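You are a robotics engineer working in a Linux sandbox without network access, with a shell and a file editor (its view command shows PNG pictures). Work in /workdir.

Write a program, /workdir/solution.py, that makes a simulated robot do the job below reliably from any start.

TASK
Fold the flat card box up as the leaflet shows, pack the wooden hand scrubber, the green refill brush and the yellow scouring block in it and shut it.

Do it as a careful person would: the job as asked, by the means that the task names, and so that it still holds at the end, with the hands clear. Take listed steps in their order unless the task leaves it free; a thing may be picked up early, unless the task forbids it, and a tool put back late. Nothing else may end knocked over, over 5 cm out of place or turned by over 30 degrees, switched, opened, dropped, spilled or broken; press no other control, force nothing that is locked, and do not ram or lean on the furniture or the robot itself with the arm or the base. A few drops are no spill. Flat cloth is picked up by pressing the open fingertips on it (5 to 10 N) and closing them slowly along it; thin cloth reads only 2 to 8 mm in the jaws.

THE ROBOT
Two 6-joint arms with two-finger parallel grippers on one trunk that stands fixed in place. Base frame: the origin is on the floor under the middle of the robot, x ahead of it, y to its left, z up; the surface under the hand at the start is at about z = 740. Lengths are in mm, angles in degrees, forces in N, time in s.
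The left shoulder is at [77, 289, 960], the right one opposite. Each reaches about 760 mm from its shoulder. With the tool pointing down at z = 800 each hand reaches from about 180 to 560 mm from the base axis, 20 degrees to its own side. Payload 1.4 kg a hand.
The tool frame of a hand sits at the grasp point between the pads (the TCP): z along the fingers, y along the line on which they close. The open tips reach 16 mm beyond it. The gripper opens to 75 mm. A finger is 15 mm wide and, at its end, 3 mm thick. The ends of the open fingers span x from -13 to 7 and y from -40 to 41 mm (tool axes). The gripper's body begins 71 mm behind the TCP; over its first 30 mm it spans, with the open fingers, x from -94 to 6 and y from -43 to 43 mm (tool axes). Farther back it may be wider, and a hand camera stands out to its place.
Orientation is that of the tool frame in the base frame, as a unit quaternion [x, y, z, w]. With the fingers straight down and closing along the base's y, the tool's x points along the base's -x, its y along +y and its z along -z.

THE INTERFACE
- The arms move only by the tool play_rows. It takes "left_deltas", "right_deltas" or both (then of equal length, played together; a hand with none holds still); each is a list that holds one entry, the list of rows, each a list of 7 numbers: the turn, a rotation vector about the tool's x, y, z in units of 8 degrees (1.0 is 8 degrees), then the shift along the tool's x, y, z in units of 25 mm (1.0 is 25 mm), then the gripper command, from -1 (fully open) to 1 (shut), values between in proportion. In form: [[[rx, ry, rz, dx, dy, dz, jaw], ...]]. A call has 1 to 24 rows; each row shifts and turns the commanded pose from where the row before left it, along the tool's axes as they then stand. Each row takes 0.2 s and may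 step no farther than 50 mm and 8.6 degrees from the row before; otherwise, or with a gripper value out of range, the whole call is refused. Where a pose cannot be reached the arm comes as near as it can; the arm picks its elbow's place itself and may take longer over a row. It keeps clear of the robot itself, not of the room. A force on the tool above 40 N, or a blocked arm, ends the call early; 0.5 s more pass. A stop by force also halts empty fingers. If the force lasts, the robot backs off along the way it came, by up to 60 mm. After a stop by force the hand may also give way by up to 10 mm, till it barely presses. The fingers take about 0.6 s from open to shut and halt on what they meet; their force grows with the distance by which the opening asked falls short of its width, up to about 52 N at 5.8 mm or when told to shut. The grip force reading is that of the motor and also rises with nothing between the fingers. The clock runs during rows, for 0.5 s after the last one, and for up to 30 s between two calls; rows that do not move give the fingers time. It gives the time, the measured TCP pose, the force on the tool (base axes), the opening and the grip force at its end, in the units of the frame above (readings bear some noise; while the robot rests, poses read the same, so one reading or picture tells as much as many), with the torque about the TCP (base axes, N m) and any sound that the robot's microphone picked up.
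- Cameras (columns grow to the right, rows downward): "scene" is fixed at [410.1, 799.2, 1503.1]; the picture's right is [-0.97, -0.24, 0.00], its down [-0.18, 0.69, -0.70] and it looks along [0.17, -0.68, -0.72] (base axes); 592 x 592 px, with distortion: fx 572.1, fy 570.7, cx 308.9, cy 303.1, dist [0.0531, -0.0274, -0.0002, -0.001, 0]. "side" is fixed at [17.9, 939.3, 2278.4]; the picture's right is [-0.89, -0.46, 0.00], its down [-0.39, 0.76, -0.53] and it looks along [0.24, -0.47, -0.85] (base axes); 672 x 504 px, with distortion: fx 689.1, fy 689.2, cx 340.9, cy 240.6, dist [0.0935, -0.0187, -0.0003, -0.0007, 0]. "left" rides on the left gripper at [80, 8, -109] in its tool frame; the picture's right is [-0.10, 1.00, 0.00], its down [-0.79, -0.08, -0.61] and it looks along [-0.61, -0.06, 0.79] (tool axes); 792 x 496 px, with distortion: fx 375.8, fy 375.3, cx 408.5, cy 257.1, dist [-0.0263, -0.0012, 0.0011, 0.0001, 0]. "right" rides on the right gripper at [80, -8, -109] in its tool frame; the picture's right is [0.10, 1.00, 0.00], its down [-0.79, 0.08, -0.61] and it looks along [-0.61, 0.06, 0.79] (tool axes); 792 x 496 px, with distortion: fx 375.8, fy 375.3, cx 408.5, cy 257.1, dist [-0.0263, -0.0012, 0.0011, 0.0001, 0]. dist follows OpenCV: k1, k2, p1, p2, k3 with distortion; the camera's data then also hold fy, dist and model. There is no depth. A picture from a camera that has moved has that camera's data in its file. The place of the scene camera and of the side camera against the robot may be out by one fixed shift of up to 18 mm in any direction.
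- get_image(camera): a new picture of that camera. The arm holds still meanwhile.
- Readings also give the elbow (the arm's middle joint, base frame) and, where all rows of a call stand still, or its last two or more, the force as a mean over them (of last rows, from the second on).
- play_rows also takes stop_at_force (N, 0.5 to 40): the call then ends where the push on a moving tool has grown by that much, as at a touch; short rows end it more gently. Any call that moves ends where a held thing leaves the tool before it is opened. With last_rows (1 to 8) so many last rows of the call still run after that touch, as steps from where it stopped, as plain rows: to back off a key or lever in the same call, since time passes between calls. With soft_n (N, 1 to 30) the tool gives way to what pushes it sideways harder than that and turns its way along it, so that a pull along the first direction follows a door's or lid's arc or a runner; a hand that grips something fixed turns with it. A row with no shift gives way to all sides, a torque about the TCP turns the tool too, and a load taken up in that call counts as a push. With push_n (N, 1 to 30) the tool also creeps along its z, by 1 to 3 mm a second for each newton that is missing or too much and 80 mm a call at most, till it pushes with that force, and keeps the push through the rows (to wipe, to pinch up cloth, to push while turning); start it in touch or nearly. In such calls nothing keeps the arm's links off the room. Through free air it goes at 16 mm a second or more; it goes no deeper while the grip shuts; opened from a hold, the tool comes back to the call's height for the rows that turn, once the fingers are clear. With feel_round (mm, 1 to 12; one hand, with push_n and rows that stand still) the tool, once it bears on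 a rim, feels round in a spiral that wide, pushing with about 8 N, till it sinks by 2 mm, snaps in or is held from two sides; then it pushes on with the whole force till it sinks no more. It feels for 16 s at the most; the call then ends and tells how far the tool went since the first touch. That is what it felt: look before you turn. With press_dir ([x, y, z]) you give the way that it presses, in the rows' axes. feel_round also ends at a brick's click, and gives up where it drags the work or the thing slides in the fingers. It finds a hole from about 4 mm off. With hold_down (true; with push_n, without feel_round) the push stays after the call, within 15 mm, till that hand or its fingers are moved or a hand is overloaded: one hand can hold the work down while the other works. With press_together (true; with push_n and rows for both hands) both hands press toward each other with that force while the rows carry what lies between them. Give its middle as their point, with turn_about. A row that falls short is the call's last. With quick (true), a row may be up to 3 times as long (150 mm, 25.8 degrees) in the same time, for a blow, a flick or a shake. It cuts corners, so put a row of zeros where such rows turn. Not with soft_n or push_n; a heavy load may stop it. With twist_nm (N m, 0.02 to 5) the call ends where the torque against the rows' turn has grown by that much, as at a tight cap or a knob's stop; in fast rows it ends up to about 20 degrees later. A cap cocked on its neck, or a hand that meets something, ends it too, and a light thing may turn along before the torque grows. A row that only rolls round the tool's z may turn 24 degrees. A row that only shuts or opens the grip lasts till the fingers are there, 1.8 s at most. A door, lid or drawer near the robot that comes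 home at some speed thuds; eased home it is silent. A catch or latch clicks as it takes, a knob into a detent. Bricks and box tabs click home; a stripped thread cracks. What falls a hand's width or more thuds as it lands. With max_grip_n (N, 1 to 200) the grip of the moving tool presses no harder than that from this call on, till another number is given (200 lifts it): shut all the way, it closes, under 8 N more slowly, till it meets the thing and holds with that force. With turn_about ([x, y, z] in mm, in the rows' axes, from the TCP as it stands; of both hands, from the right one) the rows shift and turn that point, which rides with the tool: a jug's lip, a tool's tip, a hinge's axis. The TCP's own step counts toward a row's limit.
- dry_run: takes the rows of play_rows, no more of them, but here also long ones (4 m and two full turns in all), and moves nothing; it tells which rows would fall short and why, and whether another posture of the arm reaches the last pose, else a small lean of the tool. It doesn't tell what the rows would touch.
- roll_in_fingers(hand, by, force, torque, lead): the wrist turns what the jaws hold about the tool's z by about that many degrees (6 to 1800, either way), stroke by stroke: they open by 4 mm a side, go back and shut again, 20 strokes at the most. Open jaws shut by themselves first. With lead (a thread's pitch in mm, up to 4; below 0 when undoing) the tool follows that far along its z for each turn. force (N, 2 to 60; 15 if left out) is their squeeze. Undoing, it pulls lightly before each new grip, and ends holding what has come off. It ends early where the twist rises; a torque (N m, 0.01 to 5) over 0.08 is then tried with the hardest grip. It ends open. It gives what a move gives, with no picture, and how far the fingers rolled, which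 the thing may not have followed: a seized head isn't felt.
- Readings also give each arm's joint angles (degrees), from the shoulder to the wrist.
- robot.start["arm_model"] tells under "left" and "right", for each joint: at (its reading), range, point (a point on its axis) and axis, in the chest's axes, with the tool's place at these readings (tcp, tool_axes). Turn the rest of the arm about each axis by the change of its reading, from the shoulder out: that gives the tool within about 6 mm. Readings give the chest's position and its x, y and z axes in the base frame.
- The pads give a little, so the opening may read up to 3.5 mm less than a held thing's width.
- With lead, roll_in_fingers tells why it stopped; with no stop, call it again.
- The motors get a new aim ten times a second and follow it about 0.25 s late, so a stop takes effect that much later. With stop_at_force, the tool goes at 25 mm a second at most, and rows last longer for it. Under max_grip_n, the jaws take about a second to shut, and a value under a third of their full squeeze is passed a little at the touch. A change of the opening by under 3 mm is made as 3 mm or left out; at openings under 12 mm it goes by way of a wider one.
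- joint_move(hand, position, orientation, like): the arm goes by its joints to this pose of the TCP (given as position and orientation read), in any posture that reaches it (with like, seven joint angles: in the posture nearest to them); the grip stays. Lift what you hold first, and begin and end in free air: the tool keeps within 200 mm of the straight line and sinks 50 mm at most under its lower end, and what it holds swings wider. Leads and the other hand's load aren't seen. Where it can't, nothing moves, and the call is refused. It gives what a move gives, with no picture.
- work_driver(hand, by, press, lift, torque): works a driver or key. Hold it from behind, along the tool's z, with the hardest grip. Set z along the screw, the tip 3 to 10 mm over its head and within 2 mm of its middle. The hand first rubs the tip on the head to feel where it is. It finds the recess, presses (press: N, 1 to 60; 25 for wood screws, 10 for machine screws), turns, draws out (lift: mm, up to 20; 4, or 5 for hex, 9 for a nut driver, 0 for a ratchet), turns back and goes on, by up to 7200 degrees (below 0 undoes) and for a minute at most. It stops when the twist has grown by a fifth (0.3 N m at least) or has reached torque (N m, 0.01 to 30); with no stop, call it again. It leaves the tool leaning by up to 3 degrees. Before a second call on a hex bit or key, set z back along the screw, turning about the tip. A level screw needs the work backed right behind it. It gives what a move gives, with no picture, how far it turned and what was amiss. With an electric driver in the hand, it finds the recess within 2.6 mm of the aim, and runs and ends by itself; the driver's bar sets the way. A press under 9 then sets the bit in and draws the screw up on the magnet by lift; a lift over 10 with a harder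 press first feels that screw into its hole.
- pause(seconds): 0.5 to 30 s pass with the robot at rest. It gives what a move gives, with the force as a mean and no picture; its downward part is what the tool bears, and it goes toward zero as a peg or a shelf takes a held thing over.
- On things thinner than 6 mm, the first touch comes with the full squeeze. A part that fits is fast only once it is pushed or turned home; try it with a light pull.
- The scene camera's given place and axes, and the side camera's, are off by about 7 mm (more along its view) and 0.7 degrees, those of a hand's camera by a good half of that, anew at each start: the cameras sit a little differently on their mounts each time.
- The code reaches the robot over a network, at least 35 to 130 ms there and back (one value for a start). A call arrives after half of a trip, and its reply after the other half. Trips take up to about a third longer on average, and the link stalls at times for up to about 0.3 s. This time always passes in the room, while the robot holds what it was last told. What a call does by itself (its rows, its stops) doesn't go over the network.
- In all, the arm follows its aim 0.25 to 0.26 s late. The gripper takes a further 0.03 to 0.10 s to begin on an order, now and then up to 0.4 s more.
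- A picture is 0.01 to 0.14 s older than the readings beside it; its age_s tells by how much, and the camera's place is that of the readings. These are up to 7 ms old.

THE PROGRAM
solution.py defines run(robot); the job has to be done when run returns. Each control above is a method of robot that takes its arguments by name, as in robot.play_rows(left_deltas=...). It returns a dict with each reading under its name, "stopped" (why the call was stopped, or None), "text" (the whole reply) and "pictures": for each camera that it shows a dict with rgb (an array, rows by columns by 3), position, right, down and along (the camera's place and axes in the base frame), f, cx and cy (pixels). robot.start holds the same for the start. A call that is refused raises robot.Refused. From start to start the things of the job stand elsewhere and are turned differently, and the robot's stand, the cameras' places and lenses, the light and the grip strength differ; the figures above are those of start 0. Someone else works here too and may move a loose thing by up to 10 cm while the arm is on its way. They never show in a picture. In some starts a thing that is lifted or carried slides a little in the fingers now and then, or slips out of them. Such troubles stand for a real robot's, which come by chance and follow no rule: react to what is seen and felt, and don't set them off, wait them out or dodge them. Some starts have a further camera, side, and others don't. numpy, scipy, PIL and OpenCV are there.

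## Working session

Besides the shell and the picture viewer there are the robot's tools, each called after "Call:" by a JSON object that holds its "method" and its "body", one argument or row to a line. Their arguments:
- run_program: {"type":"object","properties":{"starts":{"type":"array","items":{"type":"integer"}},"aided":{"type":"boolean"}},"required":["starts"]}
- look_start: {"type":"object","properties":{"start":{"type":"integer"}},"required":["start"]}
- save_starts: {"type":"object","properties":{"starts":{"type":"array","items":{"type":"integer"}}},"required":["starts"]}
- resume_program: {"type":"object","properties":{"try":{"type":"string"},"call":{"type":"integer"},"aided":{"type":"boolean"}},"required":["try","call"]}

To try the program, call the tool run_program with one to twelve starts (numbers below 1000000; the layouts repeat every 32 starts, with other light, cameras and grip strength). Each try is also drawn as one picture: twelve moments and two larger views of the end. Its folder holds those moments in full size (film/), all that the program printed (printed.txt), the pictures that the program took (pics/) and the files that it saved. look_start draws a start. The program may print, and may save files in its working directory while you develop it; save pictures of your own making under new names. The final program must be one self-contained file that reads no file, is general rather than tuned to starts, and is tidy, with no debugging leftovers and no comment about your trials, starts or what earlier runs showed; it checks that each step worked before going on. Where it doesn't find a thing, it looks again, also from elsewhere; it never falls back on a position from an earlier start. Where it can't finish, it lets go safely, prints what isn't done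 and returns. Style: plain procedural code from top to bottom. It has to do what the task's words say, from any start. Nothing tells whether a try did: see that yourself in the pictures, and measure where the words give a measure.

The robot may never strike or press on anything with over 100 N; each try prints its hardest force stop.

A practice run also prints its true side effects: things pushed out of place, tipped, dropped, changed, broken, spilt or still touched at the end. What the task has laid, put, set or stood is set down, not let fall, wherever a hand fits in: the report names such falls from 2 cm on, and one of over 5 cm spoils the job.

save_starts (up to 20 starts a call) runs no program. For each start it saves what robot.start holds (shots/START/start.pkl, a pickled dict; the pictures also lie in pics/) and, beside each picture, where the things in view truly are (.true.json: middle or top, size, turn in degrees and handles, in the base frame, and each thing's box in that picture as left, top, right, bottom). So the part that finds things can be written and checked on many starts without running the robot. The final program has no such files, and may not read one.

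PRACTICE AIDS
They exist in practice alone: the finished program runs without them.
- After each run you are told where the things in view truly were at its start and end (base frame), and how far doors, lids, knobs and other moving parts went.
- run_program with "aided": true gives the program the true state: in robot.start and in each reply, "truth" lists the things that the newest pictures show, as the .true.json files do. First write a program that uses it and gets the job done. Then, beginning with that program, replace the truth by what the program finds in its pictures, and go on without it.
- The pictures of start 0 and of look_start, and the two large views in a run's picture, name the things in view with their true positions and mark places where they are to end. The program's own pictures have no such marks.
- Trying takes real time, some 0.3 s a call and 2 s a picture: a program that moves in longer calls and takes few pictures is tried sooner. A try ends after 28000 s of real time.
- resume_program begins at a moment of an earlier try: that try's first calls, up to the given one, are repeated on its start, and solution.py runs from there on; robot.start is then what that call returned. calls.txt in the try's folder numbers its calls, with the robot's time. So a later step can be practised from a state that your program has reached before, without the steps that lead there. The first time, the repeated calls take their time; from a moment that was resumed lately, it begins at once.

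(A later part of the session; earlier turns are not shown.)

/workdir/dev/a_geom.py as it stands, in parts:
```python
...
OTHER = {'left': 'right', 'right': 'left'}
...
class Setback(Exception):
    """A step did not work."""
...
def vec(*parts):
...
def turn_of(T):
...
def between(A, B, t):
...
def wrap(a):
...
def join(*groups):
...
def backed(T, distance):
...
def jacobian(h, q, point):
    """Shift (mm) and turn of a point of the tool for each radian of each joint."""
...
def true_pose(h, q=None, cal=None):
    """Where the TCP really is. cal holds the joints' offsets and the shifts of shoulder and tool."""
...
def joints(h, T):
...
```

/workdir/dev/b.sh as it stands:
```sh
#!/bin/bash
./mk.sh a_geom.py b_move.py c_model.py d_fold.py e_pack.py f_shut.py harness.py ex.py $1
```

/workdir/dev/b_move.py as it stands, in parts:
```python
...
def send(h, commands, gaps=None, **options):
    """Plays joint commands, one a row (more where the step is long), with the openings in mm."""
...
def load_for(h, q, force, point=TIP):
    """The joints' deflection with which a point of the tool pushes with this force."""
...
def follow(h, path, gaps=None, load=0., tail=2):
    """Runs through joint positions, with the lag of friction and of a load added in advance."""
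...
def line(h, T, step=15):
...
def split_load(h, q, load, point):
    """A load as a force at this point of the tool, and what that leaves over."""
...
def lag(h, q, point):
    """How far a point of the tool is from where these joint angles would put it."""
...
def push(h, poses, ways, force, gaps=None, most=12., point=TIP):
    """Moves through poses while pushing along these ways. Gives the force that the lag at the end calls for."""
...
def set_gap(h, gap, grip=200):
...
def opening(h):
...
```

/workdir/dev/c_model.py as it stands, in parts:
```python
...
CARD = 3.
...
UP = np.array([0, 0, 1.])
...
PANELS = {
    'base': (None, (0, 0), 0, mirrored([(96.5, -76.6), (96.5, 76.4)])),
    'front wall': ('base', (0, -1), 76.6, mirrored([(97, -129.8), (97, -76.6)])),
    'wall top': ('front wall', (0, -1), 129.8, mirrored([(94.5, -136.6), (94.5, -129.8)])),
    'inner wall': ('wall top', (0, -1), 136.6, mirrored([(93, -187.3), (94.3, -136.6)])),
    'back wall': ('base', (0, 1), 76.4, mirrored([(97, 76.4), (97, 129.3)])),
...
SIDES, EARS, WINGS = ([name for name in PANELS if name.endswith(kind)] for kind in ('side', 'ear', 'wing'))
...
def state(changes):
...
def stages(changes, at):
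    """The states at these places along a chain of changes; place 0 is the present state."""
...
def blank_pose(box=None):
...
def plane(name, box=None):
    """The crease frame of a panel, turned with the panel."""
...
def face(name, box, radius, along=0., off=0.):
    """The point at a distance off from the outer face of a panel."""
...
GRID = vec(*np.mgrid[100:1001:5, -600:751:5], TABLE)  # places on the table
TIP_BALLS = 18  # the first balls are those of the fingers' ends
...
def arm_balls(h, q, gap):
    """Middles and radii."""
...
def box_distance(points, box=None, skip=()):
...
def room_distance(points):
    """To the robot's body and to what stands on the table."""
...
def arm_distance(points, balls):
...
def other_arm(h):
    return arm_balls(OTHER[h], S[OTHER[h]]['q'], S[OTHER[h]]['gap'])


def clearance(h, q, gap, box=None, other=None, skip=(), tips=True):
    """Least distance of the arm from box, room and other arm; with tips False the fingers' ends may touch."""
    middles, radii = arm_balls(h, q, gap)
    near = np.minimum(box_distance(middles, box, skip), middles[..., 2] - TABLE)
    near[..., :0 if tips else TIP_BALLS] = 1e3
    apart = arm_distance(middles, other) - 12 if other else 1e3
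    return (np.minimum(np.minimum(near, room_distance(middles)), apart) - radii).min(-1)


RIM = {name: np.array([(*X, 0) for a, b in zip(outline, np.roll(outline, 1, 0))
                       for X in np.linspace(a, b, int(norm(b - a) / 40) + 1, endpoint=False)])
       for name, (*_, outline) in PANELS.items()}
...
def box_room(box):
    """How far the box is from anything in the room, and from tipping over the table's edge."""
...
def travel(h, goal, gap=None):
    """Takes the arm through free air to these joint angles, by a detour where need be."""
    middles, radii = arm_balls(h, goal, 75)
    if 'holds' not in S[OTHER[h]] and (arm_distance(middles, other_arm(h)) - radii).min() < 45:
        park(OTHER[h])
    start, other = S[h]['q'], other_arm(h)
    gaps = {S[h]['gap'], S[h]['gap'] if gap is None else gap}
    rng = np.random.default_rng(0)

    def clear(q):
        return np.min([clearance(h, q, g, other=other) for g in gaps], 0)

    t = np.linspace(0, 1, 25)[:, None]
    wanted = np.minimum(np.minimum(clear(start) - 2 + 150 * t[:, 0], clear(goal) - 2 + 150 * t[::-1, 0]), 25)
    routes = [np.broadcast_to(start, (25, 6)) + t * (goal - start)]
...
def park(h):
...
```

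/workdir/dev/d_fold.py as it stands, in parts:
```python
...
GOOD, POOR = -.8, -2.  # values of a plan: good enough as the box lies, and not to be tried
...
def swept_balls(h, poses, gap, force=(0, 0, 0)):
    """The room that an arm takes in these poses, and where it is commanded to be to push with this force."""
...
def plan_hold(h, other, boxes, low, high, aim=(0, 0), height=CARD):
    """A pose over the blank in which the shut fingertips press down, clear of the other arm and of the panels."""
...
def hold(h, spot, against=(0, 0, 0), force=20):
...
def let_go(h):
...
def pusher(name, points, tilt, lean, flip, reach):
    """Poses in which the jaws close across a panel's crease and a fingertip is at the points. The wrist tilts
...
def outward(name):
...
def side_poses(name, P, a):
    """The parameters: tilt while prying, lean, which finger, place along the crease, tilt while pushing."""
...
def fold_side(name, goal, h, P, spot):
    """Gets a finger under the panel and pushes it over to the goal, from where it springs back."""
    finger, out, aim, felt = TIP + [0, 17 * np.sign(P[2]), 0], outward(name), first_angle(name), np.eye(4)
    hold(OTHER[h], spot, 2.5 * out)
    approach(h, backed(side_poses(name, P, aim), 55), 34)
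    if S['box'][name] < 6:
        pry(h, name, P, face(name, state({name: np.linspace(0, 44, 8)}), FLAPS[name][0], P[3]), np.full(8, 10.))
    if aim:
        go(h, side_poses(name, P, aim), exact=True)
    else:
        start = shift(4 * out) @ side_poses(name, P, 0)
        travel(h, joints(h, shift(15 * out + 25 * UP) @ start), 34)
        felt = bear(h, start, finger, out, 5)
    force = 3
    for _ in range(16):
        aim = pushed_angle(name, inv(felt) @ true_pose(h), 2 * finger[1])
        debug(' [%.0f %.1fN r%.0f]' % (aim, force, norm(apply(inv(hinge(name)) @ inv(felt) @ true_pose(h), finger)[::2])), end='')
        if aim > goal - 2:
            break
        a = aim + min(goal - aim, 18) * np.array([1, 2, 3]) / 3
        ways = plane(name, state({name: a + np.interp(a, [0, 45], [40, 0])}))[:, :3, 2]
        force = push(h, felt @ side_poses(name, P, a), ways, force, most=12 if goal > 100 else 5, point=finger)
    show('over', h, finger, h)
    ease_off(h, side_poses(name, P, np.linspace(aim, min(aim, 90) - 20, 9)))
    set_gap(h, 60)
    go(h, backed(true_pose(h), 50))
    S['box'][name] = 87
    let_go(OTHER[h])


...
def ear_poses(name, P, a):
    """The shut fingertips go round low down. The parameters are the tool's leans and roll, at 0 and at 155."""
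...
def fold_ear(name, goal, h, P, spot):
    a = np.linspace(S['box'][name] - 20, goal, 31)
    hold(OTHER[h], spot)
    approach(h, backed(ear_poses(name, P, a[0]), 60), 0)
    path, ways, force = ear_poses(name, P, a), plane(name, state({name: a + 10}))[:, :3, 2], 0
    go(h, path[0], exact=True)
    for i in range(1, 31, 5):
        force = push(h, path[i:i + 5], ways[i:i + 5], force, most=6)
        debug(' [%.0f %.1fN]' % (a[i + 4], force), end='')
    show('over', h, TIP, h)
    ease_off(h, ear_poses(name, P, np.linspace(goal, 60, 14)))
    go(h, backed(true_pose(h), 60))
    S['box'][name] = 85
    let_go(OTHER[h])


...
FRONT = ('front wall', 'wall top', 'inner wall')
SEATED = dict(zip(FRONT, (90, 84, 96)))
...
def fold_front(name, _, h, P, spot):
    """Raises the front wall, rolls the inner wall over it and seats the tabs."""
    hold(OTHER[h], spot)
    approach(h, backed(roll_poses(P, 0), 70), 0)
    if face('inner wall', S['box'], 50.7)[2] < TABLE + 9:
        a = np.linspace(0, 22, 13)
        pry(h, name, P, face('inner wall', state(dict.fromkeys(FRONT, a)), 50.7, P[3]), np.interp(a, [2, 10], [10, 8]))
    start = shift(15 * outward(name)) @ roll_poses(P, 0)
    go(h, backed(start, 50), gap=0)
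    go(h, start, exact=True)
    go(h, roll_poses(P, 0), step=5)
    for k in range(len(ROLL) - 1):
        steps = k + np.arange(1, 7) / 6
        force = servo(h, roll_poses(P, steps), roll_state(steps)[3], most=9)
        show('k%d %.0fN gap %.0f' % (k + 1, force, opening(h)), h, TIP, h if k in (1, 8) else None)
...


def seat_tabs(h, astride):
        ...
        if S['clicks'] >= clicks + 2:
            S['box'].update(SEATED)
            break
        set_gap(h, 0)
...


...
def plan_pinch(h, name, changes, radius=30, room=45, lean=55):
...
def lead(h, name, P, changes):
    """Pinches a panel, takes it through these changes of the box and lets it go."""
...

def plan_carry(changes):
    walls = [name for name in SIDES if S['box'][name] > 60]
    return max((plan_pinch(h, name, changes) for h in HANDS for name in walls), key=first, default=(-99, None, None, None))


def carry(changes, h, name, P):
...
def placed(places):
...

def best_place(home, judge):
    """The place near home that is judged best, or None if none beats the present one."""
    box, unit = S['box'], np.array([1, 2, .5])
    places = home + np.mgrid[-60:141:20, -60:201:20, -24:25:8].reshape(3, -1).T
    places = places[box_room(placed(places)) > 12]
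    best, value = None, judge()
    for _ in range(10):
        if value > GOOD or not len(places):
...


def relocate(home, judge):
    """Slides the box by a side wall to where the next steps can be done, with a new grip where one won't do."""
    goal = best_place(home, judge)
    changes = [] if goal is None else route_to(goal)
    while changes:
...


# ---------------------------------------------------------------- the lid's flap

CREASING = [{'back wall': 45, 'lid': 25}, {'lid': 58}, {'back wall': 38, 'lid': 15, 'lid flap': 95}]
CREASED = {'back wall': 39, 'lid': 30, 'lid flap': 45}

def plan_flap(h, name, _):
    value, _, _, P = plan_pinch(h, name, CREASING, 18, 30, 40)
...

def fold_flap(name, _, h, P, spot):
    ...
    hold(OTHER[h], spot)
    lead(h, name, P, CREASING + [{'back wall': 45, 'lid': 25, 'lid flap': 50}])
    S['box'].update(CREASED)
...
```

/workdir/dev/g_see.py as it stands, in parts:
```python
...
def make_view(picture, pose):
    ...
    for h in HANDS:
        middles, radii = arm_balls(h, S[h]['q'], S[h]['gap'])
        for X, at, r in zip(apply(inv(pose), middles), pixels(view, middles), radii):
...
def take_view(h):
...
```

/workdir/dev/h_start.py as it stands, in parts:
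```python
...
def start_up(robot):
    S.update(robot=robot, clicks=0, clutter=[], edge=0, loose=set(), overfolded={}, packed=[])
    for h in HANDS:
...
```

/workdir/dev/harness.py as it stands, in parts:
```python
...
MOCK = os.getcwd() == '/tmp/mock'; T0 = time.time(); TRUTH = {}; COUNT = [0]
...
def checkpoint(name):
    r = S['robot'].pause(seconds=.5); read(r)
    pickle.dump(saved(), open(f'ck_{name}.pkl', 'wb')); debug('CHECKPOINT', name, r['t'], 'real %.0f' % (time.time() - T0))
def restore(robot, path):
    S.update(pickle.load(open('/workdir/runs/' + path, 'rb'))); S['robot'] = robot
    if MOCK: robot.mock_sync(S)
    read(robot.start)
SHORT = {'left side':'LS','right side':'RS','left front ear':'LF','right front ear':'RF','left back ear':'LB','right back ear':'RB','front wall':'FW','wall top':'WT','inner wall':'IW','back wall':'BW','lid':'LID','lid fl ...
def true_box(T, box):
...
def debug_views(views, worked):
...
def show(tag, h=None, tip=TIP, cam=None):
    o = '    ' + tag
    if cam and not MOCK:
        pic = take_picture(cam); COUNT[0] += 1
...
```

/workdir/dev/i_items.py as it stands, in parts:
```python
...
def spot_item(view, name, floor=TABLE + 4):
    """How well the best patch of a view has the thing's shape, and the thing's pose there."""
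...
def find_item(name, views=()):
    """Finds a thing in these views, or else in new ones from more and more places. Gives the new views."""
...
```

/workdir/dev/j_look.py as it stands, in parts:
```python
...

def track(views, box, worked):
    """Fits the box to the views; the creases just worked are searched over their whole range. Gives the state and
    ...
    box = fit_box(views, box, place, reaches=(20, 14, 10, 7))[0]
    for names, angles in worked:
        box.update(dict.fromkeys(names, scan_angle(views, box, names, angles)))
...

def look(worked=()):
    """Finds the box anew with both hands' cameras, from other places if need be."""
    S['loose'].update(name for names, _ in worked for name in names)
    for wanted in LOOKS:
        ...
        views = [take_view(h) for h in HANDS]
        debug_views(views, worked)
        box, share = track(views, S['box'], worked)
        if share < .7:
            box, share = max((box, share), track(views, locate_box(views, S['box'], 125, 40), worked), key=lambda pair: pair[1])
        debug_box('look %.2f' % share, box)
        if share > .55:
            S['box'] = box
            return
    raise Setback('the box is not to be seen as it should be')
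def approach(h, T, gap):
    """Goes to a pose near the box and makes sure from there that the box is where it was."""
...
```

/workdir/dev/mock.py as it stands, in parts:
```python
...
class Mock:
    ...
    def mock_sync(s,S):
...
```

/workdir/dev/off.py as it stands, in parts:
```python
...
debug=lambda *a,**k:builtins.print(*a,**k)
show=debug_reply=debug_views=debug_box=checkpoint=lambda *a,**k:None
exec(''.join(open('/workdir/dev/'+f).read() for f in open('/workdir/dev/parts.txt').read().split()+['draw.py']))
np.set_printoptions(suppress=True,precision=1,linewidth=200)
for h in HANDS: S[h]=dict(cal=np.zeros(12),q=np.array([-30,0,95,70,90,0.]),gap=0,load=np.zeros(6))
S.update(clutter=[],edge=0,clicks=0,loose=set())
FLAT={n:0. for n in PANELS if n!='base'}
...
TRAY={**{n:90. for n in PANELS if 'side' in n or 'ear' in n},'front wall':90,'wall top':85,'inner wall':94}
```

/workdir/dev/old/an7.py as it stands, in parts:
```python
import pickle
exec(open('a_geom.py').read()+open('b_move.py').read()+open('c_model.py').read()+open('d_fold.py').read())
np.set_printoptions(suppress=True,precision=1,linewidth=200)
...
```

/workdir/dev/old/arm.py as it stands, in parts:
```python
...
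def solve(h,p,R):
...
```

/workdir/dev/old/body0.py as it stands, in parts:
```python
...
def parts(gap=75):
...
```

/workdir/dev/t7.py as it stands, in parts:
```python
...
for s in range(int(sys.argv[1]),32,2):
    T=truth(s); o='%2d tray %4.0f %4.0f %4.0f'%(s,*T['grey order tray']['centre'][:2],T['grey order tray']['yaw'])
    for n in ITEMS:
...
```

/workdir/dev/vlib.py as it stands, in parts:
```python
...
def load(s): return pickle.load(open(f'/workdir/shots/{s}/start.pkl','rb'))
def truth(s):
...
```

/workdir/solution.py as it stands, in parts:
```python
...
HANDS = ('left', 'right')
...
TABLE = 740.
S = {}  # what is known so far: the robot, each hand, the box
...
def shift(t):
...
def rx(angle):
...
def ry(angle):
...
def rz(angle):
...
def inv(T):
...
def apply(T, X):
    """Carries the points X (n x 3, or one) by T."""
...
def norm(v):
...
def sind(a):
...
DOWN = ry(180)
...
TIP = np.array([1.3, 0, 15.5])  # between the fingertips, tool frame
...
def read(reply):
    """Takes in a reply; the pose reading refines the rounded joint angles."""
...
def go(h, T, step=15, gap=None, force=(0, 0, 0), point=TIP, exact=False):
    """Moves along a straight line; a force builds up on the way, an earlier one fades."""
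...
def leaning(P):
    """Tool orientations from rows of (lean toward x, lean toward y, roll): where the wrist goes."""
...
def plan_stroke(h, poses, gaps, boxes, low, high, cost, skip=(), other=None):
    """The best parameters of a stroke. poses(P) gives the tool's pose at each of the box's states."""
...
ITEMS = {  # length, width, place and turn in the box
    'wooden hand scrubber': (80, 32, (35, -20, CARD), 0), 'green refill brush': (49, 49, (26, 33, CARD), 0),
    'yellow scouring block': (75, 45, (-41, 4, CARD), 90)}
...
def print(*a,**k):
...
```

```bash
cd /workdir/dev && sed -i "s/o='%2d tray %4.0f %4.0f %4.0f'%(s,\*T\['grey order tray'\]\['centre'\]\[:2\],T\['grey order tray'\]\['yaw'\])/o='%2d'%s/" t7.py; export OPENBLAS_NUM_THREADS=1; (python3 t7.py 0 > /tmp/o0 & python3 t7.py 1 > /tmp/o1; wait); sort -n /tmp/o0 /tmp/o1; python3 -c "
from vlib import *
print(sorted({k for s in range(32) for k in truth(s) if 'card box' not in k}))
"; grep -l -i "drag" ../runs/0[23]*/solution.py
```

```text
 0 | y 527 -235   80:  -0.0r -10  -1 | g 443 -227   83:  -0.1r -23  -0 | w 359 -213   87:  -0.1r  -8   6
 1 | y 304 -259  -85:  -0.0r -10  -0 | g 388 -244  -82:  -0.1r -23   0 | w 472 -235  -78:  -0.0r -15   2
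 2 | y 545 -251   -7:  -0.0r -10  -1 | g 548 -166   -4:  -0.1r -23  -0 | w 557  -82    0:  -0.0r -18   0
 3 | y 520 -130   71:  -0.0r -10  -1 | g 438 -109   74:  -0.1l -21  -0 | w 357  -82   78:  -0.0l  -1   0
 4 | y 400 -195  -47:  -0.0r -10  -1 | g 457 -132  -44:  -0.1r -23   0 | w 518  -73  -40:  -0.0r -15   2
 5 | y 535  -53   43:  -0.0r -16  -0 | g 598 -110   46:  -0.1r -24  -1 | w 657 -171   50:  -0.3r -33  -7
 6 | y 411 -275   73:  -0.0r -10   0 | g 495 -292   76:  -0.1r -23   0 | w 576 -315   80:  -0.0r -14   3
 7 | y 470 -183  -47:  -0.0r -10   0 | g 413 -247  -44:  -0.1r -23   1 | w 352 -306  -40:  -0.0r -15   1
 8 | y 378  -69   56:  -0.0l  -0  -0 | g 453 -110   59:  -0.1l -23  -0 | w 524 -156   63:  -0.0r -15   1
 9 | y 317 -116  -83:  -0.0l  -5   0 | g 400  -99  -80:  -0.0l -13  -0 | w 485  -87  -76:  -0.0r -15   2
10 | y 655 -143   88:  -3.0r -45 -12 | g 570 -147  -89:  -0.1r -23   0 | w 485 -145  -85:  -0.0r -15   1
11 | y 485 -194   38:  -0.0r -10   0 | g 543 -257   41:  -0.1r -23  -1 | w 596 -323   45:  -0.1r -18  -1
12 | y 379 -171    7:  -0.0r -10   0 | g 397 -254   10:  -0.1r -23   0 | w 410 -338   14:  -0.0r -15   1
13 | y 266 -131  -85:  -0.0l  -2   0 | g 350 -116  -82:  -0.0l  -8  -1 | w 434 -106  -78:  -0.0r -15   1
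14 | y 591 -121  -75:  -0.9r -13 -10 | g 511 -150  -72:  -0.1r -23  -0 | w 429 -173  -68:  -0.0r -15   1
15 | y 474 -187  -65:  -0.0r -10  -1 | g 400 -230  -62:  -0.1r -23   1 | w 324 -268  -58:  -0.0r -15   1
16 | y 500  -65   14:  -0.0r -10   0 | g 527 -145   17:  -0.1r -23  -1 | w 548 -228   21:  -0.0r -15   2
17 | y 449   -5  -87:  -0.0l  -4   0 | g 533    6  -84:  -0.1l -21   0 | w 618   11  -80:  -1.1l -45   5
18 | y 215 -176   77:  -4.0r -13   8 | g 300 -188   80:  -0.1l -18   0 | w 383 -206   84:  -0.1r -11   4
19 | y 384 -250   10:  -0.0r -10  -1 | g 362 -168   13:  -0.1l -20   0 | w 345  -85   17:  -0.0l   0  -0
20 | y 469 -260   72:  -0.0r -10  -1 | g 386 -241   75:  -0.1r -23  -0 | w 305 -216   79:  -0.0r -15   2
21 | y 256 -120    6:  -1.9l  16  -1 | g 272 -203    9:  -0.1l -19  -2 | w 282 -288   13:  -0.6r  24  12
22 | y 573 -155  -90:  -0.1r -17  -3 | g 489 -163  -87:  -0.1r -23  -0 | w 403 -165  -83:  -0.0r -15   2
23 | y 464 -227  -67:  -0.0r -10  -0 | g 539 -187  -64:  -0.1r -23  -0 | w 616 -153  -60:  -1.0r -33   8
24 | y 430 -124   74:  -0.0r -10   0 | g 514 -141   77:  -0.1r -23  -1 | w 596 -163   81:  -0.6r  -5   8
25 | y 513 -279  -90:  -0.0r -10  -0 | g 598 -271  -87:  -0.1r -23   1 | w 683 -269  -83:  -9.6r   7 -12
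26 | y 295 -318  -36:  -0.5r  -8  -8 | g 339 -245  -33:  -0.1r -23  -1 | w 387 -176  -29:  -0.0r -15   2
27 | y 391 -275   -8:  -0.0r -10  -1 | g 395 -190   -5:  -0.1r -23   0 | w 404 -106   -1:  -0.0r -15   2
28 | y 379 -193  -50:  -0.0r -10  -1 | g 440 -134  -47:  -0.1r -23   1 | w 504  -78  -43:  -0.0r -15   2
29 | y 487 -216  -31:  -0.0r -10  -1 | g 524 -140  -28:  -0.1r -23   0 | w 566  -66  -24:  -0.1r -24   2
30 | y 456 -180  -74:  -0.0r -10  -1 | g 535 -150  -71:  -0.1r -23  -0 | w 617 -126  -67:  -2.9r -37  12
31 | y 448 -146  -87:  -0.0r -10   0 | g 533 -135  -84:  -0.1r -23  -0 | w 617 -130  -80:  -2.8r   3  12
['green refill brush', 'grey order tray', 'wooden hand scrubber', 'yellow scouring block']
../runs/020_start12/solution.py
../runs/021_start12/solution.py
../runs/022_start12/solution.py
../runs/023_start12/solution.py
../runs/024_start12/solution.py
../runs/025_start12/solution.py
../runs/026_start12/solution.py
../runs/027_start12/solution.py
../runs/028_start12/solution.py
../runs/029_start12/solution.py
../runs/030_start12/solution.py
../runs/031_start12/solution.py
../runs/032_start12/solution.py
../runs/033_start12/solution.py
../runs/034_start12/solution.py
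../runs/035_start12/solution.py
../runs/036_start12/solution.py
../runs/037_start12/solution.py
../runs/038_start12/solution.py
../runs/039_start12/solution.py
```

```bash
cd /workdir/dev && grep -h -B1 -A16 "def drag\|def slide" ../runs/030*/solution.py ../runs/031*/solution.py | head -60; python3 - <<'EOF'
p='/workdir/dev/'
s=open(p+'c_model.py').read()
old=s[s.index('def clearance('):s.index('RIM = ')]
new='''def clearance(h, q, gap, box=None, other=None, skip=(), tips=True):
    """Least distance of the arm from box, room and other arm. With tips False the fingers' ends may touch box and
    table, and with 'tray' among what to skip they may go in among the things there."""
    middles, radii = arm_balls(h, q, gap)
    near, room = np.minimum(box_distance(middles, box, skip), middles[..., 2] - TABLE), room_distance(middles)
    near[..., :0 if tips else TIP_BALLS] = room[..., :TIP_BALLS * ('tray' in skip)] = 1e3
    apart = arm_distance(middles, other) - 12 if other else 1e3
    return (np.minimum(np.minimum(near, room), apart) - radii).min(-1)


'''
open(p+'c_model.py','w').write(s.replace(old,new))
EOF
cat > e_pack.py <<'EOF'


# ---------------------------------------------------------------- packing

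def item_poses(name, lies, P):
    """The grasp where the thing lies and where it is to go. The parameters: the tool's lean along the thing and
    across it, and its roll at either place, which for a thing that is not round is one of two."""
    width, _, place, yaw = ITEMS[name]
    rolls = P[..., 2:] if 'brush' in name else 180. * (np.abs(P[..., 2:]) > 90)
    height = 7 + np.abs(P[..., :1]) / 12 + width * np.abs(sind(P[..., 1:2])) / 3
    grasp = shift(height * UP) @ ry(P[..., 0]) @ rx(P[..., 1]) @ DOWN @ shift(-TIP + [0, 0, 3])
    return lies @ rz(rolls[..., 0]) @ grasp, blank_pose() @ shift([*place, CARD]) @ rz(yaw + rolls[..., 1]) @ grasp


def plan_item(h, name, lies):
    def poses(P):
        take, put = item_poses(name, lies, P)
        return np.concatenate([take, shift(35 * UP) @ take, shift(75 * UP) @ put, put], -3)

    P, value = plan_stroke(h, poses, ITEMS[name][0] + np.array([24, 24, 0, 10]), None, (-45, -12, -180, -180),
                           (45, 12, 180, 180), lambda P: (P[:, 0] / 80)**2 + (P[:, 1] / 20)**2, ['tray'])
    return value, h, P


def shove_poses(name, goal, P):
    """The shut fingertips behind a thing, and where they have pushed it to the goal. The parameters: leans and roll."""
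    lies = S[name]
    way = (goal - lies[:3, 3]) / norm(goal - lies[:3, 3])
    half = (ITEMS[name][1] @ lies[:3, :3].T @ way).max()
    behind = half + 12 + np.maximum(P[..., :2] @ way[:2], 0)[..., None] / 4
    points = np.concatenate([lies[:3, 3] - behind * way, goal - (behind - 10) * way], -2)
    return shift(points + 10 * UP) @ leaning(P) @ shift(-TIP)


def plan_shove(h, name, goal):
    P, value = plan_stroke(h, lambda P: shove_poses(name, goal, P), 0, None, (-55, -55, -180), (55, 55, 180),
                           lambda P: (norm(P[:, :2]) / 90)**2, ['tray'])
    return value, h, P
EOF
cat > t7.py <<'EOF'
exec(open('/workdir/dev/off.py').read())
from vlib import load,truth,boxpose
S['box'].update(TRAY,x=390,y=110,yaw=-8,**CREASED,**dict.fromkeys(WINGS,90))
for s in (10,14,17,18,21,23,24,25,26,30,31)[int(sys.argv[1])::2]:
    T=truth(s); o='%2d'%s
    g=shift([*T['green refill brush']['centre'][:2],744])@rz(T['green refill brush']['yaw'])
    X=apply(inv(g),GRID.reshape(-1,3)).reshape(GRID.shape); bare=(abs(X[...,0])>68)|(abs(X[...,1])>145)
    S['clutter']=[(26,distance_transform_edt(bare)*5)]
    for n in ITEMS:
        S[n]=shift([*T[n]['centre'][:2],744])@rz(T[n]['yaw'])
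        v,h,P=max((plan_item(h,n,S[n]) for h in HANDS),key=first)
        if v<-.4:
            o+=' | %s %3.0f %4.0f %4.0f: %5.1f%s %3.0f %3.0f'%(n[0],*T[n]['centre'][:2],(T[n]['yaw']+90)%180-90,max(v,-9.9),h[0],*P[:2])
            v,h,P=max((plan_shove(h,n,g[:3,3]) for h in HANDS),key=first); o+=' shove %.1f%s %s'%(v,h[0],P.round())
            o+=' then %.1f'%max(plan_item(h,n,shift(g[:3,3]-S[n][:3,3])@S[n])[0] for h in HANDS)
    print(o,flush=True)
EOF
export OPENBLAS_NUM_THREADS=1; (python3 t7.py 0 > /tmp/o0 & python3 t7.py 1 > /tmp/o1; wait); sort -n /tmp/o0 /tmp/o1
```

```text
def slide_poses(places, P):
    """The open fingertips on the card. The parameters: their place on it, the roll, the lean across them."""
    boxes = shift(vec(places[..., 0], places[..., 1], TABLE)) @ rz(places[..., 2])
    return boxes @ shift(vec(P[..., 0], P[..., 1], CARD)) @ rz(P[..., 2]) @ ry(P[..., 3]) @ DOWN @ shift(-TIP)


def plan_slide(h, places, low, high):
    flat = [name for name in PANELS if lies_flat(name, S['angles'])]

    def score(P):
        T = slide_poses(places[np.linspace(0, len(places) - 1, 5).astype(int), None], P)
        q = joints(h, T)
        clear = np.min([clearance(h, joints(h, backed(T[0], d)), 75, S['angles'], None, flat, False) for d in (0, 30)], 0)
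        tips = box_distance(apply(T[0], TIP + [[0, -39, 0], [0, 39, 0]]), S['angles'], flat).min(-1)
        middles, radii = arm_balls(h, q, 75)
        clear = np.min([clear, tips - 6, (plate_distance(middles) - radii).min((0, 2))], 0)
        return (merit(q, clear).min(0) + merit(joints(h, backed(T[[0, -1]], 70)), 99).min(0)
--

def slide(place, low=(-45, -30), high=(45, 40), press=12):
    n = int(max(norm((place - S['box'])[:2]) / 5, abs(place[2] - S['box'][2]) / 2.5)) + 2
    places = np.linspace(S['box'], place, n)
    P, value, h = max([(*plan_slide(h, places, low, high), h) for h in HANDS], key=lambda plan: plan[1])
    print('slide', h, P.round(), round(value, 2))
    path = slide_poses(places, P)
    travel(h, joints(h, backed(path[0], 70)), 75)
    go(h, backed(path[0], 5), exact=True)
    force = -press * UP
    go(h, path[0], step=2, force=force)
    show('pressed', h, h, take=False)
    for chunk in np.array_split(path[1:], (n + 4) // 6) + [path[-1:]] * 2:
        q = joints(h, chunk)
        follow(h, q, load=load_for(h, q, force))
        lag = (apply(chunk[-1], TIP) - apply(true_pose(h), TIP)) * [1, 1, 0]
        force += .15 * lag
        show('lag %s F %s' % (lag, force), h, h, take=False)
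10 | y 655 -143   88:  -2.1r -45 -11 shove -0.1r [-28.  -4. 126.] then -0.0
14 | y 591 -121  -75:  -0.5r -13  -8 shove -0.0r [-15.  -2. -89.] then -0.0
17 | w 618   11  -80:  -1.1l -45   3 shove -0.1l [ -23.   16. -133.] then -0.1
18 | y 215 -176   77:  -4.0r -13   8 shove -1.1r [ 47. -25.  64.] then -0.0
21 | y 256 -120    6:  -1.9l  16  -1 shove -0.0r [-0. -0. 72.] then -1.1 | w 282 -288   13:  -0.7r  20   9 shove -0.0r [ 0.  0. 93.] then -0.7
23 | w 616 -153  -60:  -0.7r -33   7 shove -0.0r [-16.  -4. -91.] then -0.0
24 | w 596 -163   81:  -0.6r  -5   8 shove -0.0r [ -9.  -3. 122.] then -0.0
25 | w 683 -269  -83:  -8.8r -26  12 shove -0.1r [ -28.    3. -108.] then -0.1
26 | y 295 -318  -36:  -0.5r  -8  -8 shove -0.0r [ -0.   0. -96.] then -0.0
30 | w 617 -126  -67:  -1.5r -18  12 shove -0.0r [-17.  -6. -95.] then -0.0
31 | w 617 -130  -80:  -1.3r  -2  12 shove -0.0r [-16.  -4. 128.] then -0.0
```

```bash
cd /workdir/dev && cat >> e_pack.py <<'EOF'


def shove(name, goal, h, P):
    start, end = shove_poses(name, goal, P[None])
    park(OTHER[h])
    travel(h, joints(h, backed(shift(25 * UP) @ start, 25)), 0)
    go(h, shift(25 * UP) @ start, exact=True)
    go(h, start, exact=True)
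    go(h, end, step=6)
    show('shoved', h, TIP, h)
    go(h, shift(35 * UP) @ between(end, start, .1))


def grips(h, name):
    return abs(opening(h) - ITEMS[name][0]) < 9


def set_down(h, name, T):
    """Lowers the held thing till it bears on something, and lets it go."""
    go(h, shift(6 * UP) @ T, step=10, exact=True)
    go(h, T, step=2, force=-2.5 * UP)
    show('set down, gap %.1f' % opening(h), h)
    if not grips(h, name) or (true_pose(h) - T)[2, 3] > 24:
        go(h, shift(60 * UP) @ T)
        raise Setback(f'the {name} could not be set down')
    go(h, true_pose(h))
    set_gap(h, ITEMS[name][0] + 14)
    go(h, shift(65 * UP) @ T)


def pack(name, _, h, P):
    """Takes a thing into the box; if the box is not ready for it, it goes back where it lay."""
    park(OTHER[h])
    travel(h, joints(h, backed(item_poses(name, S[name], P)[0], 50)), 75)
    share, lies = spot_item(take_view(h), name)
    debug('  glance at', name, round(share, 2), share and (lies - S[name])[:2, 3], share and turn_of(lies @ inv(S[name]))[2])
    if share > .8:
        turned = 0 if 'brush' in name else wrap(2 * turn_of(lies @ inv(S[name]))[2]) / 2
        moved, S[name] = norm((lies - S[name])[:3, 3]), shift((lies - S[name])[:3, 3]) @ S[name] @ rz(turned)
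        if moved > 15 or abs(turned) > 12:
            raise Setback(f'the {name} has moved')
    take, put = item_poses(name, S[name], P)
    go(h, shift(25 * UP) @ take, gap=min(ITEMS[name][0] + 28, 75), exact=True)
    go(h, take, exact=True)
    send(h, [S[h]['command']] * 10, [0], max_grip_n=15)
    show('grip %.1f' % opening(h), h)
    if not grips(h, name):
        raise Setback(f'the {name} is not between the fingers')
    try:
        go(h, shift(35 * UP) @ take)
        for T in (shift(70 * UP) @ between(take, put, .3), shift(75 * UP) @ put):
            travel(h, joints(h, T))
            if not grips(h, name):
                S[name] = shift(apply(true_pose(h), TIP) * [1, 1, 0] + TABLE * UP)
                raise Setback(f'the {name} has slipped from the fingers')
        approach(h, T, None)
        put = item_poses(name, S[name], P)[1]
        go(h, shift(70 * UP) @ put, exact=True)
        set_down(h, name, put)
    except Setback:
        if grips(h, name):
            travel(h, joints(h, shift(35 * UP) @ take))
            set_down(h, name, take)
        raise
    show('packed', h, TIP, h)
    S['packed'][name] = S[name][:3, 3]


def best_grasp(name, lies):
    return max((plan_item(h, name, lies) for h in HANDS), key=first)


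def pack_next(name):
    """Packs a thing. One that no hand can take as it lies is first shoved to where a packed one lay."""
    find_item(name)
    value, h, P = best_grasp(name, S[name])
    debug('== pack', name, h, P, round(value, 2))
    x, y, _ = apply(inv(blank_pose()), S[name][:3, 3])
    if abs(x) < 90 and abs(y) < 70 and value < GOOD:
        S['packed'][name] = None
        return
    goals = [goal for goal in S['packed'].values() if goal is not None and 30 < norm(goal - S[name][:3, 3]) < 220]
    for goal in sorted(goals, key=lambda goal: norm(goal - S[name][:3, 3])) * bool(value < GOOD):
        if best_grasp(name, shift(goal - S[name][:3, 3]) @ S[name])[0] > max(value + .3, -1.2):
            shoving, *how = max((plan_shove(h, name, goal) for h in HANDS), key=first)
            debug('  shove', how, round(shoving, 2))
            if shoving > POOR:
                shove(name, goal, *how)
                S[name] = shift(goal - S[name][:3, 3]) @ S[name]
                return
    if value < POOR:
        raise Setback(f'no hand can take the {name} into the box')
    pack(name, None, h, P)
EOF
cat > f_shut.py <<'EOF'


# ---------------------------------------------------------------- shutting the lid

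ASTRIDE = 56  # opening with one fingertip on the lid and one behind the back wall
SHUTTING = [{'back wall': 90, 'lid': 45}, {'lid': 62}, {'lid flap': 80}, {'lid': 64, 'lid flap': 106}, {'lid': 76},
            {'lid': 90, 'lid flap': 90}]


def astride_poses(P, k):
    """The parameters: lean along the crease, which finger, place along the crease."""
    box = stages(SHUTTING, k)
    tilt = np.degrees(np.arccos(np.clip((1 + 50 * sind(box['lid'])) / (ASTRIDE + 1.2), 0, 1)))
    tilt = np.where(np.asarray(k) < 2, np.interp(k, [0, 2], [55, 38]), tilt)
    return pusher('lid', face('lid', box, 50, P[..., 2], .5), tilt, P[..., 0], P[..., 1], -ASTRIDE / 2 - 1.2)


def tuck_poses(P, k):
    """The parameters: lean along the crease, which way round the hand is, place along the crease, tilt."""
    points = face('lid flap', stages(SHUTTING, k), 28, P[..., 2], np.interp(k, [2, 4], [1, 2.4]))
    return pusher('lid', points, P[..., 3], P[..., 0], P[..., 1], 0)


def plan_shut(h, *_):
    """This hand lowers the lid; the other one backs the front wall and then tucks the flap in."""
    k, late = np.array([0, 1, 2, 5.]), np.array([2, 3, 4, 5.])
    P, value = plan_stroke(h, lambda P: astride_poses(P, k), ASTRIDE, stages(SHUTTING, k), (-20, -1, -15), (20, 1, 15),
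                           lambda P: (P[:, 0] / 40)**2 + (P[:, 2] / 60)**2)
    if value < POOR:
        return value, h
    work = swept_balls(h, astride_poses(P, k), ASTRIDE, -8 * outward('lid') - 5 * UP)
    Q, tuck = plan_stroke(OTHER[h], lambda Q: tuck_poses(Q, late), 0, stages(SHUTTING, late), (-30, -1, -15, -50),
                          (30, 1, 15, -20), lambda Q: (((Q - [0, 0, 0, -30]) / 60)**2).sum(1), other=work)
    spot, held = plan_hold(OTHER[h], work, stages(SHUTTING, [0, 1, 1.5, 2]), (-10, -86), (10, -86), (0, -86), 0)
    return value + tuck + held / 2, h, P, Q, spot


def press_lid(h, P, finger, ks, force, most):
    for k in ks:
        force = push(h, astride_poses(P, k), plane('lid', stages(SHUTTING, k))[:, :3, 2], force, most=most, point=finger)
        debug(' [k%.1f %.1fN]' % (k[-1], force), end='')
    show('lid', h, finger, OTHER[h])


def tuck_flap(h, P, Q, finger):
    """The other hand bends the flap in and takes the lid down with it, while this one backs the box."""
    g, out, start = OTHER[h], outward('lid'), tuck_poses(Q, 2)
    travel(g, joints(g, backed(start, 50)), 0)
    go(g, backed(start, 5), exact=True)
    force, (backing, _) = 0, split_load(h, S[h]['q'], S[h]['load'], finger)
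    for k in np.linspace(2, 5, 37)[1:].reshape(-1, 3):
        slid = shift(out * (out @ (apply(true_pose(h), finger) - apply(astride_poses(P, k[0]), finger))))
        ways = -plane('lid', stages(SHUTTING, k))[:, :3, 0]
        before, force = force, push(g, slid @ tuck_poses(Q, k), ways, force, most=11)
        path = joints(h, astride_poses(P, k))
        backing = backing - (force - before) * (ways[-1] @ out) * out
        follow(h, path, load=load_for(h, path, backing, finger), tail=1)
        give = np.radians(jacobian(h, path[-1], finger)[:3] @ load_for(h, path[-1], np.eye(3), finger).T)
        backing = backing + .5 * np.linalg.solve(give, lag(h, path[-1], finger))
        show('k%.2f %.1fN back %s' % (k[-1], force, blank_pose()[:3, :3].T @ backing), g, TIP, g if k[-1] in (3, 4, 5) else None)


def shut_lid(_, __, h, P, Q, spot):
    g, out = OTHER[h], outward('lid')
    finger = TIP - [0, (ASTRIDE / 2 + 1.2) * np.sign(P[1]), 0]
    hold(g, spot, force=14)
    behind = shift(-15 * plane('lid')[:3, 2])
    approach(h, backed(behind @ astride_poses(P, 0), 40), ASTRIDE)
    S['unsure'] = LID_UNSURE
    go(h, behind @ astride_poses(P, 0), exact=True)
    go(h, astride_poses(P, 0), step=5)
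    press_lid(h, P, finger, np.linspace(0, 2, 25)[1:].reshape(-1, 4), 1, 9)
    let_go(g)
    tuck_flap(h, P, Q, finger)
    path = joints(h, astride_poses(P, np.array([5.1, 5.2])))
    follow(h, path, load=load_for(h, path, -5 * UP - 2 * out, finger))
    go(g, shift(10 * UP - 10 * out) @ true_pose(g), step=4)
    go(g, shift(70 * UP) @ true_pose(g))
    press_lid(h, P, finger, np.linspace(5.2, 6, 9)[1:].reshape(-1, 2), 5, 12)
    go(h, backed(true_pose(h), 50))
    S['box'].update({'back wall': 89, 'lid': 91, 'lid flap': 88})
EOF
cat > k_main.py <<'EOF'


# ---------------------------------------------------------------- the job

def withdraw():
    """Takes the load off both hands, frees the fingers and backs them off."""
    for h in sorted(HANDS, key=lambda h: 'holds' in S[h]):
        S[h].pop('holds', None)
        try:
            follow(h, joints(h, true_pose(h)[None]))
            if S[h]['gap'] == 0 and opening(h) > 1:
                set_gap(h, min(opening(h) + 20, 75))
            if clearance(h, S[h]['q'], opening(h)) < 30:
                go(h, backed(true_pose(h), 60))
        except Setback as setback:
            print(setback)


def work(names, plan, act, goal, home, done):
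    """Works on these creases till done(name, tries) holds for each, looking after every stroke. Where the arms
    can't do any of them as the box lies, it is moved toward home; a crease that springs back is bent farther."""
    tries, goals = dict.fromkeys(names, 0), dict.fromkeys(names, goal)

    def choose():
        plans = []
        for name in left:
            plans += [(*plan(h, name, goals[name]), name) for h in HANDS]
            if max(plans, key=first)[0] > GOOD:
                break
        return max(plans, key=first)

    for _ in range(len(names) + 6):
        left = [name for name in names if not done(name, tries[name])]
        if not left:
            return
        try:
            value, *how, name = choose()
            if value < GOOD:
                debug('  in place', name, round(value, 2))
                relocate(home, lambda: choose()[0], value)
                value, *how, name = choose()
            if value < POOR:
                raise Setback(f'the {name} is out of reach')
            debug('==', name, goals[name], how[0], how[1:-1], round(value, 2))
            act(name, goals[name], *how)
            tries[name] += 1
            look()
            if goal > 100 and S['box'][name] > 60:
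                goals[name] = min(goals[name] + 6, 168)
        except Setback as setback:
            print(setback)
            withdraw()
            look()
    raise Setback(f'the {" and the ".join(left)} could not be folded')


def reaches(angle):
    """The test that a crease has got so far; one that springs back each time is let off a little."""
    return lambda name, tries: S['box'][name] > angle - 4 * min(max(tries - 1, 0), 3)


def pack_all():
    for _ in range(12):
        left = [name for name in ITEMS if name not in S['packed']]
        if not left:
            return
        try:
            pack_next(next((name for name in left if best_grasp(name, S[name])[0] > GOOD), left[0]))
        except Setback as setback:
            print(setback)
            withdraw()
            look()
            work(['lid'], plan_shut, lambda *_: None, 0, LID_HOME, lambda _, tries: tries)
    raise Setback(f'the {" and the ".join(left)} could not be packed')


EAR_HOME, FRONT_HOME, WING_HOME, LID_HOME = (405, 100, -95), (380, 100, 0), (290, 110, -100), (390, 110, -8)
STEPS = [
    ('folding the sides up', lambda: work(SIDES, plan_side, fold_side, 151, EAR_HOME, reaches(78))),
    ('folding the ears in', lambda: work(EARS, plan_ear, fold_ear, 160, EAR_HOME, reaches(72))),
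    ('setting the sides upright', lambda: work(SIDES, plan_side, fold_side, 93, EAR_HOME, lambda name, tries: tries or S['box'][name] > 83)),
    ('rolling the front wall', lambda: work(['front wall'], plan_front, fold_front, 0, FRONT_HOME, lambda *_: S['seated'])),
    ('folding the back wall', lambda: work(['back wall'], plan_tipping, tip_tray, 0, FRONT_HOME, reaches(22))),
    ('folding the wings in', lambda: work(WINGS, plan_side, fold_side, 160, WING_HOME, reaches(86))),
    ('laying the tray down', lambda: work(['base'], plan_lowering, lower_tray, 0, LID_HOME, lambda *_: not S['box']['tip'])),
    ('folding the flap in', lambda: work(['lid flap'], plan_flap, fold_flap, 0, LID_HOME, reaches(28))),
    ('packing', pack_all),
    ('shutting the lid', lambda: work(['lid'], plan_shut, shut_lid, 0, LID_HOME, reaches(82)))]


def run(robot):
    done = 0
    try:
        done = debug_resume(robot) if RESUME else start_up(robot) or checkpoint('0') or 0
        for _, step in STEPS[done:STOP]:
            step()
            done += 1
            checkpoint(str(done))
    except Setback as setback:
        print(f'{setback}. Not done:', ', '.join(name for name, _ in STEPS[done:]))
        withdraw()
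    for h in HANDS:
        park(h)
EOF
python3 - <<'EOF'
p='/workdir/dev/'
def sub(f,*pairs):
    s=open(p+f).read()
    for a,b in zip(pairs[::2],pairs[1::2]):
        assert s.count(a)==1,(f,a,s.count(a)); s=s.replace(a,b)
    open(p+f,'w').write(s)
sub('d_fold.py',
"""    approach(h, backed(side_poses(name, P, aim), 55), 34)
""","""    approach(h, backed(side_poses(name, P, aim), 55), 34)
    ears = [ear for ear in EARS if PANELS[ear][0] == name and S['box'][ear] < 5]
    S['unsure'] = [([name], ANGLES)] + [(ears, np.arange(-28, 1, 4))] * bool(ears)
""",
"""    S['box'][name] = 87
""","""    S['box'].update(dict.fromkeys(ears, -14))
""",
"""    path, ways, force = ear_poses(name, P, a)""","""    S['unsure'] = [([PANELS[name][0]], ANGLES[14:25]), ([name], np.arange(-24, 113, 4))]
    path, ways, force = ear_poses(name, P, a)""",
"""    if face('inner wall', S['box'], 50.7)[2]""","""    S['unsure'] = [(FRONT[:1], ANGLES[:25]), (FRONT[1:], ANGLES[:24])]
    if face('inner wall', S['box'], 50.7)[2]""",
"""            S['box'].update(SEATED)
""","""            S['box'].update(SEATED, **dict.fromkeys(SIDES, 90))
            S.update(seated=True, unsure=[], loose=set())
""",
"""def plan_carry(changes):
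    walls = [name for name in SIDES if S['box'][name] > 60]
    return max((plan_pinch(h, name, changes) for h in HANDS for name in walls), key=first, default=(-99, None, None, None))
""","""def standing_sides():
    return [name for name in SIDES if S['box'][name] > 55]


def plan_carry(changes, hands=HANDS):
    return max((plan_pinch(h, name, changes) for h in hands for name in standing_sides()), key=first)
""",
"""def best_place(home, judge):
    \"\"\"The place near home that is judged best, or None if none beats the present one.\"\"\"
    box, unit = S['box'], np.array([1, 2, .5])
    places = home + np.mgrid[-60:141:20, -60:201:20, -24:25:8].reshape(3, -1).T
    places = places[box_room(placed(places)) > 12]
    best, value = None, judge()
""","""def best_place(home, turns, judge, value):
    \"\"\"The place near home that is judged best, or None if none beats the present one's value.\"\"\"
    box, best, unit = S['box'], None, np.array([1, 2, .5])
    places = home + np.mgrid[-60:141:20, -60:201:20, -turns:turns + 1:8].reshape(3, -1).T
    places = places[box_room(placed(places)) > 12]
""",
"""def relocate(home, judge):
    \"\"\"Slides the box by a side wall to where the next steps can be done, with a new grip where one won't do.\"\"\"
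    goal = best_place(home, judge)
    changes""","""def drag(goal):
    \"\"\"Presses the open fingertips on the flat blank and slides it, without turning it.\"\"\"
    way = (goal - blank_pose()[:3, 3]) * [1, 1, 0]
    t = np.linspace(0, 1, int(norm(way) / 30) + 2)[:, None]

    def poses(P):
        return shift(t * way) @ blank_pose() @ shift(vec(P[..., 0], P[..., 1], CARD)) @ rz(P[..., 2]) @ DOWN @ shift(-TIP)

    P, value, h = max([(*plan_stroke(h, poses, 75, None, (-45, -40, -180), (45, 120, 180),
                                     lambda P: (norm(P[:, :2] - [0, 40]) / 150)**2), h) for h in HANDS], key=lambda plan: plan[1])
    debug('  drag', h, way, P, round(value, 2))
    if value < POOR:
        raise Setback('no hand can move the box from where it is')
    park(OTHER[h])
    approach(h, backed(poses(P)[0], 70), 75)
    path, force = poses(P), -12 * UP
    go(h, backed(path[0], 5), exact=True)
    go(h, path[0], step=2, force=force)
    for T in [*path[1:], path[-1]]:
        q = line(h, T, 5)
        follow(h, q, load=load_for(h, q, force))
        force = force + .1 * (T - true_pose(h))[:3, 3] * [1, 1, 0]
    slid = true_pose(h) - path[0]
    S['box'].update(x=S['box']['x'] + slid[0, 3], y=S['box']['y'] + slid[1, 3])
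    go(h, true_pose(h))
    go(h, backed(true_pose(h), 70))
    look()


def relocate(home, judge, value):
    \"\"\"Slides the box to where the next stroke can be made: by a side wall, with a new grip where one won't do.\"\"\"
    if not standing_sides():
        goal = best_place((470, max(S['box']['y'], 130), S['box']['yaw']), 0, judge, value)
        return goal is not None and drag(goal)
    goal = best_place(home, 24, judge, value)
    changes""",
"""# ---------------------------------------------------------------- the lid's flap

""","""# ---------------------------------------------------------------- the back wall and the lid's flap

TIPPING = [{'tip': 92, 'back wall': 92}, {'tip': 35, 'back wall': 35}]
LID_UNSURE = [([name], ANGLES[:25]) for name in ('back wall', 'lid', 'lid flap')]
""",
"""def plan_flap(h, name, _):""","""def plan_tipping(h, *_):
    return plan_carry(TIPPING, [h])


def tip_tray(_, __, *how):
    \"\"\"Folds the back wall by tipping the tray onto it; the lid stays flat on the table for its wings' sake.\"\"\"
    S['unsure'] = [(['tip', 'back wall'], ANGLES[:15])]
    carry(TIPPING, *how)


def plan_lowering(h, *_):
    \"\"\"The tray is laid down only where the lid can be shut.\"\"\"
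    value, *how = plan_carry([{'tip': 0}], [h])
    if value > POOR:
        box, S['box'] = S['box'], state({'tip': 0, **CREASED})
        value, S['box'] = min(value, max(plan_shut(h)[0] for h in HANDS)), box
    return value, *how


def lower_tray(_, __, *how):
    S['unsure'] = [(['tip'], np.array([0, S['box']['tip']]))]
    carry([{'tip': 0}], *how)


def plan_flap(h, name, _):""",
"""    lead(h, name, P, CREASING + [""","""    S['unsure'] = LID_UNSURE
    lead(h, name, P, CREASING + [""")
sub('j_look.py',
"def track(views, box, worked):","def track(views, box):",
"for names, angles in worked:","for names, angles in S['unsure']:",
"def look(worked=()):","def look():",
"for names, _ in worked for","for names, _ in S['unsure'] for",
"debug_views(views, worked)","debug_views(views, True)",
"track(views, S['box'], worked)","track(views, S['box'])",
"125, 40), worked)","125, 40))",
"""            S['box'] = box
            return""","""            S.update(box=box, unsure=[])
            return""",
"LOOKS = ","ANGLES = np.arange(0, 113, 4)\nLOOKS = ")
sub('h_start.py',"overfolded={}, packed=[])","unsure=[], seated=False, packed={})")
sub('g_see.py',"arm_balls(h, S[h]['q'], S[h]['gap'])","arm_balls(h, S[h]['q'], opening(h))")
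sub('c_model.py',"S[OTHER[h]]['q'], S[OTHER[h]]['gap'])","S[OTHER[h]]['q'], opening(OTHER[h]))",
"gaps = {S[h]['gap'], S[h]['gap'] if gap is None else gap}","gaps = {opening(h), opening(h) if gap is None else gap}")
sub('harness.py',"""def restore(robot, path):
    S.update(pickle.load(open('/workdir/runs/' + path, 'rb'))); S['robot'] = robot
    if MOCK: robot.mock_sync(S)
    read(robot.start)
""","""def debug_resume(robot):
    S.update(pickle.load(open('/workdir/runs/%s/ck_%d.pkl' % RESUME, 'rb'))); S['robot'] = robot
    if MOCK: robot.mock_sync(S)
    read(robot.start)
    return RESUME[1]
""","""debug('CHECKPOINT', name, r['t'], 'real %.0f' % (time.time() - T0))""","""debug('CHECKPOINT', name, r['t'], 'real %.0f' % (time.time() - T0), 'cpu %.0f' % time.process_time())""",
"""    if cam and not MOCK:""","""    if cam and SHOWS and not MOCK:""")
EOF
echo "a_geom.py b_move.py c_model.py g_see.py h_start.py i_items.py j_look.py d_fold.py e_pack.py f_shut.py k_main.py" > parts.txt
cat > b.sh <<'EOF'
#!/bin/bash
# b.sh [STOP] [RUN STEP]   (env SHOWS=0 to skip the debug pictures)
cd /workdir/dev; r=None; [ -n "$2" ] && r="('$(basename $(ls -d ../runs/$2*|head -1))', $3)"
{ cat $(cat parts.txt) harness.py; echo "STOP, RESUME, SHOWS = ${1:-None}, $r, ${SHOWS:-1}"; [ -n "$EXTRA" ] && cat $EXTRA; } > ../solution.py; python3 -m py_compile ../solution.py; python3 -m pyflakes ../solution.py 2>/dev/null
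EOF
sed -i "s/S.update(clutter=\[\],edge=0,clicks=0,loose=set())/S.update(clutter=[],edge=0,clicks=0,loose=set(),unsure=[],reply={h+'_finger_gap':0 for h in HANDS})/" off.py
./b.sh 0
```

```text
(no output)
```

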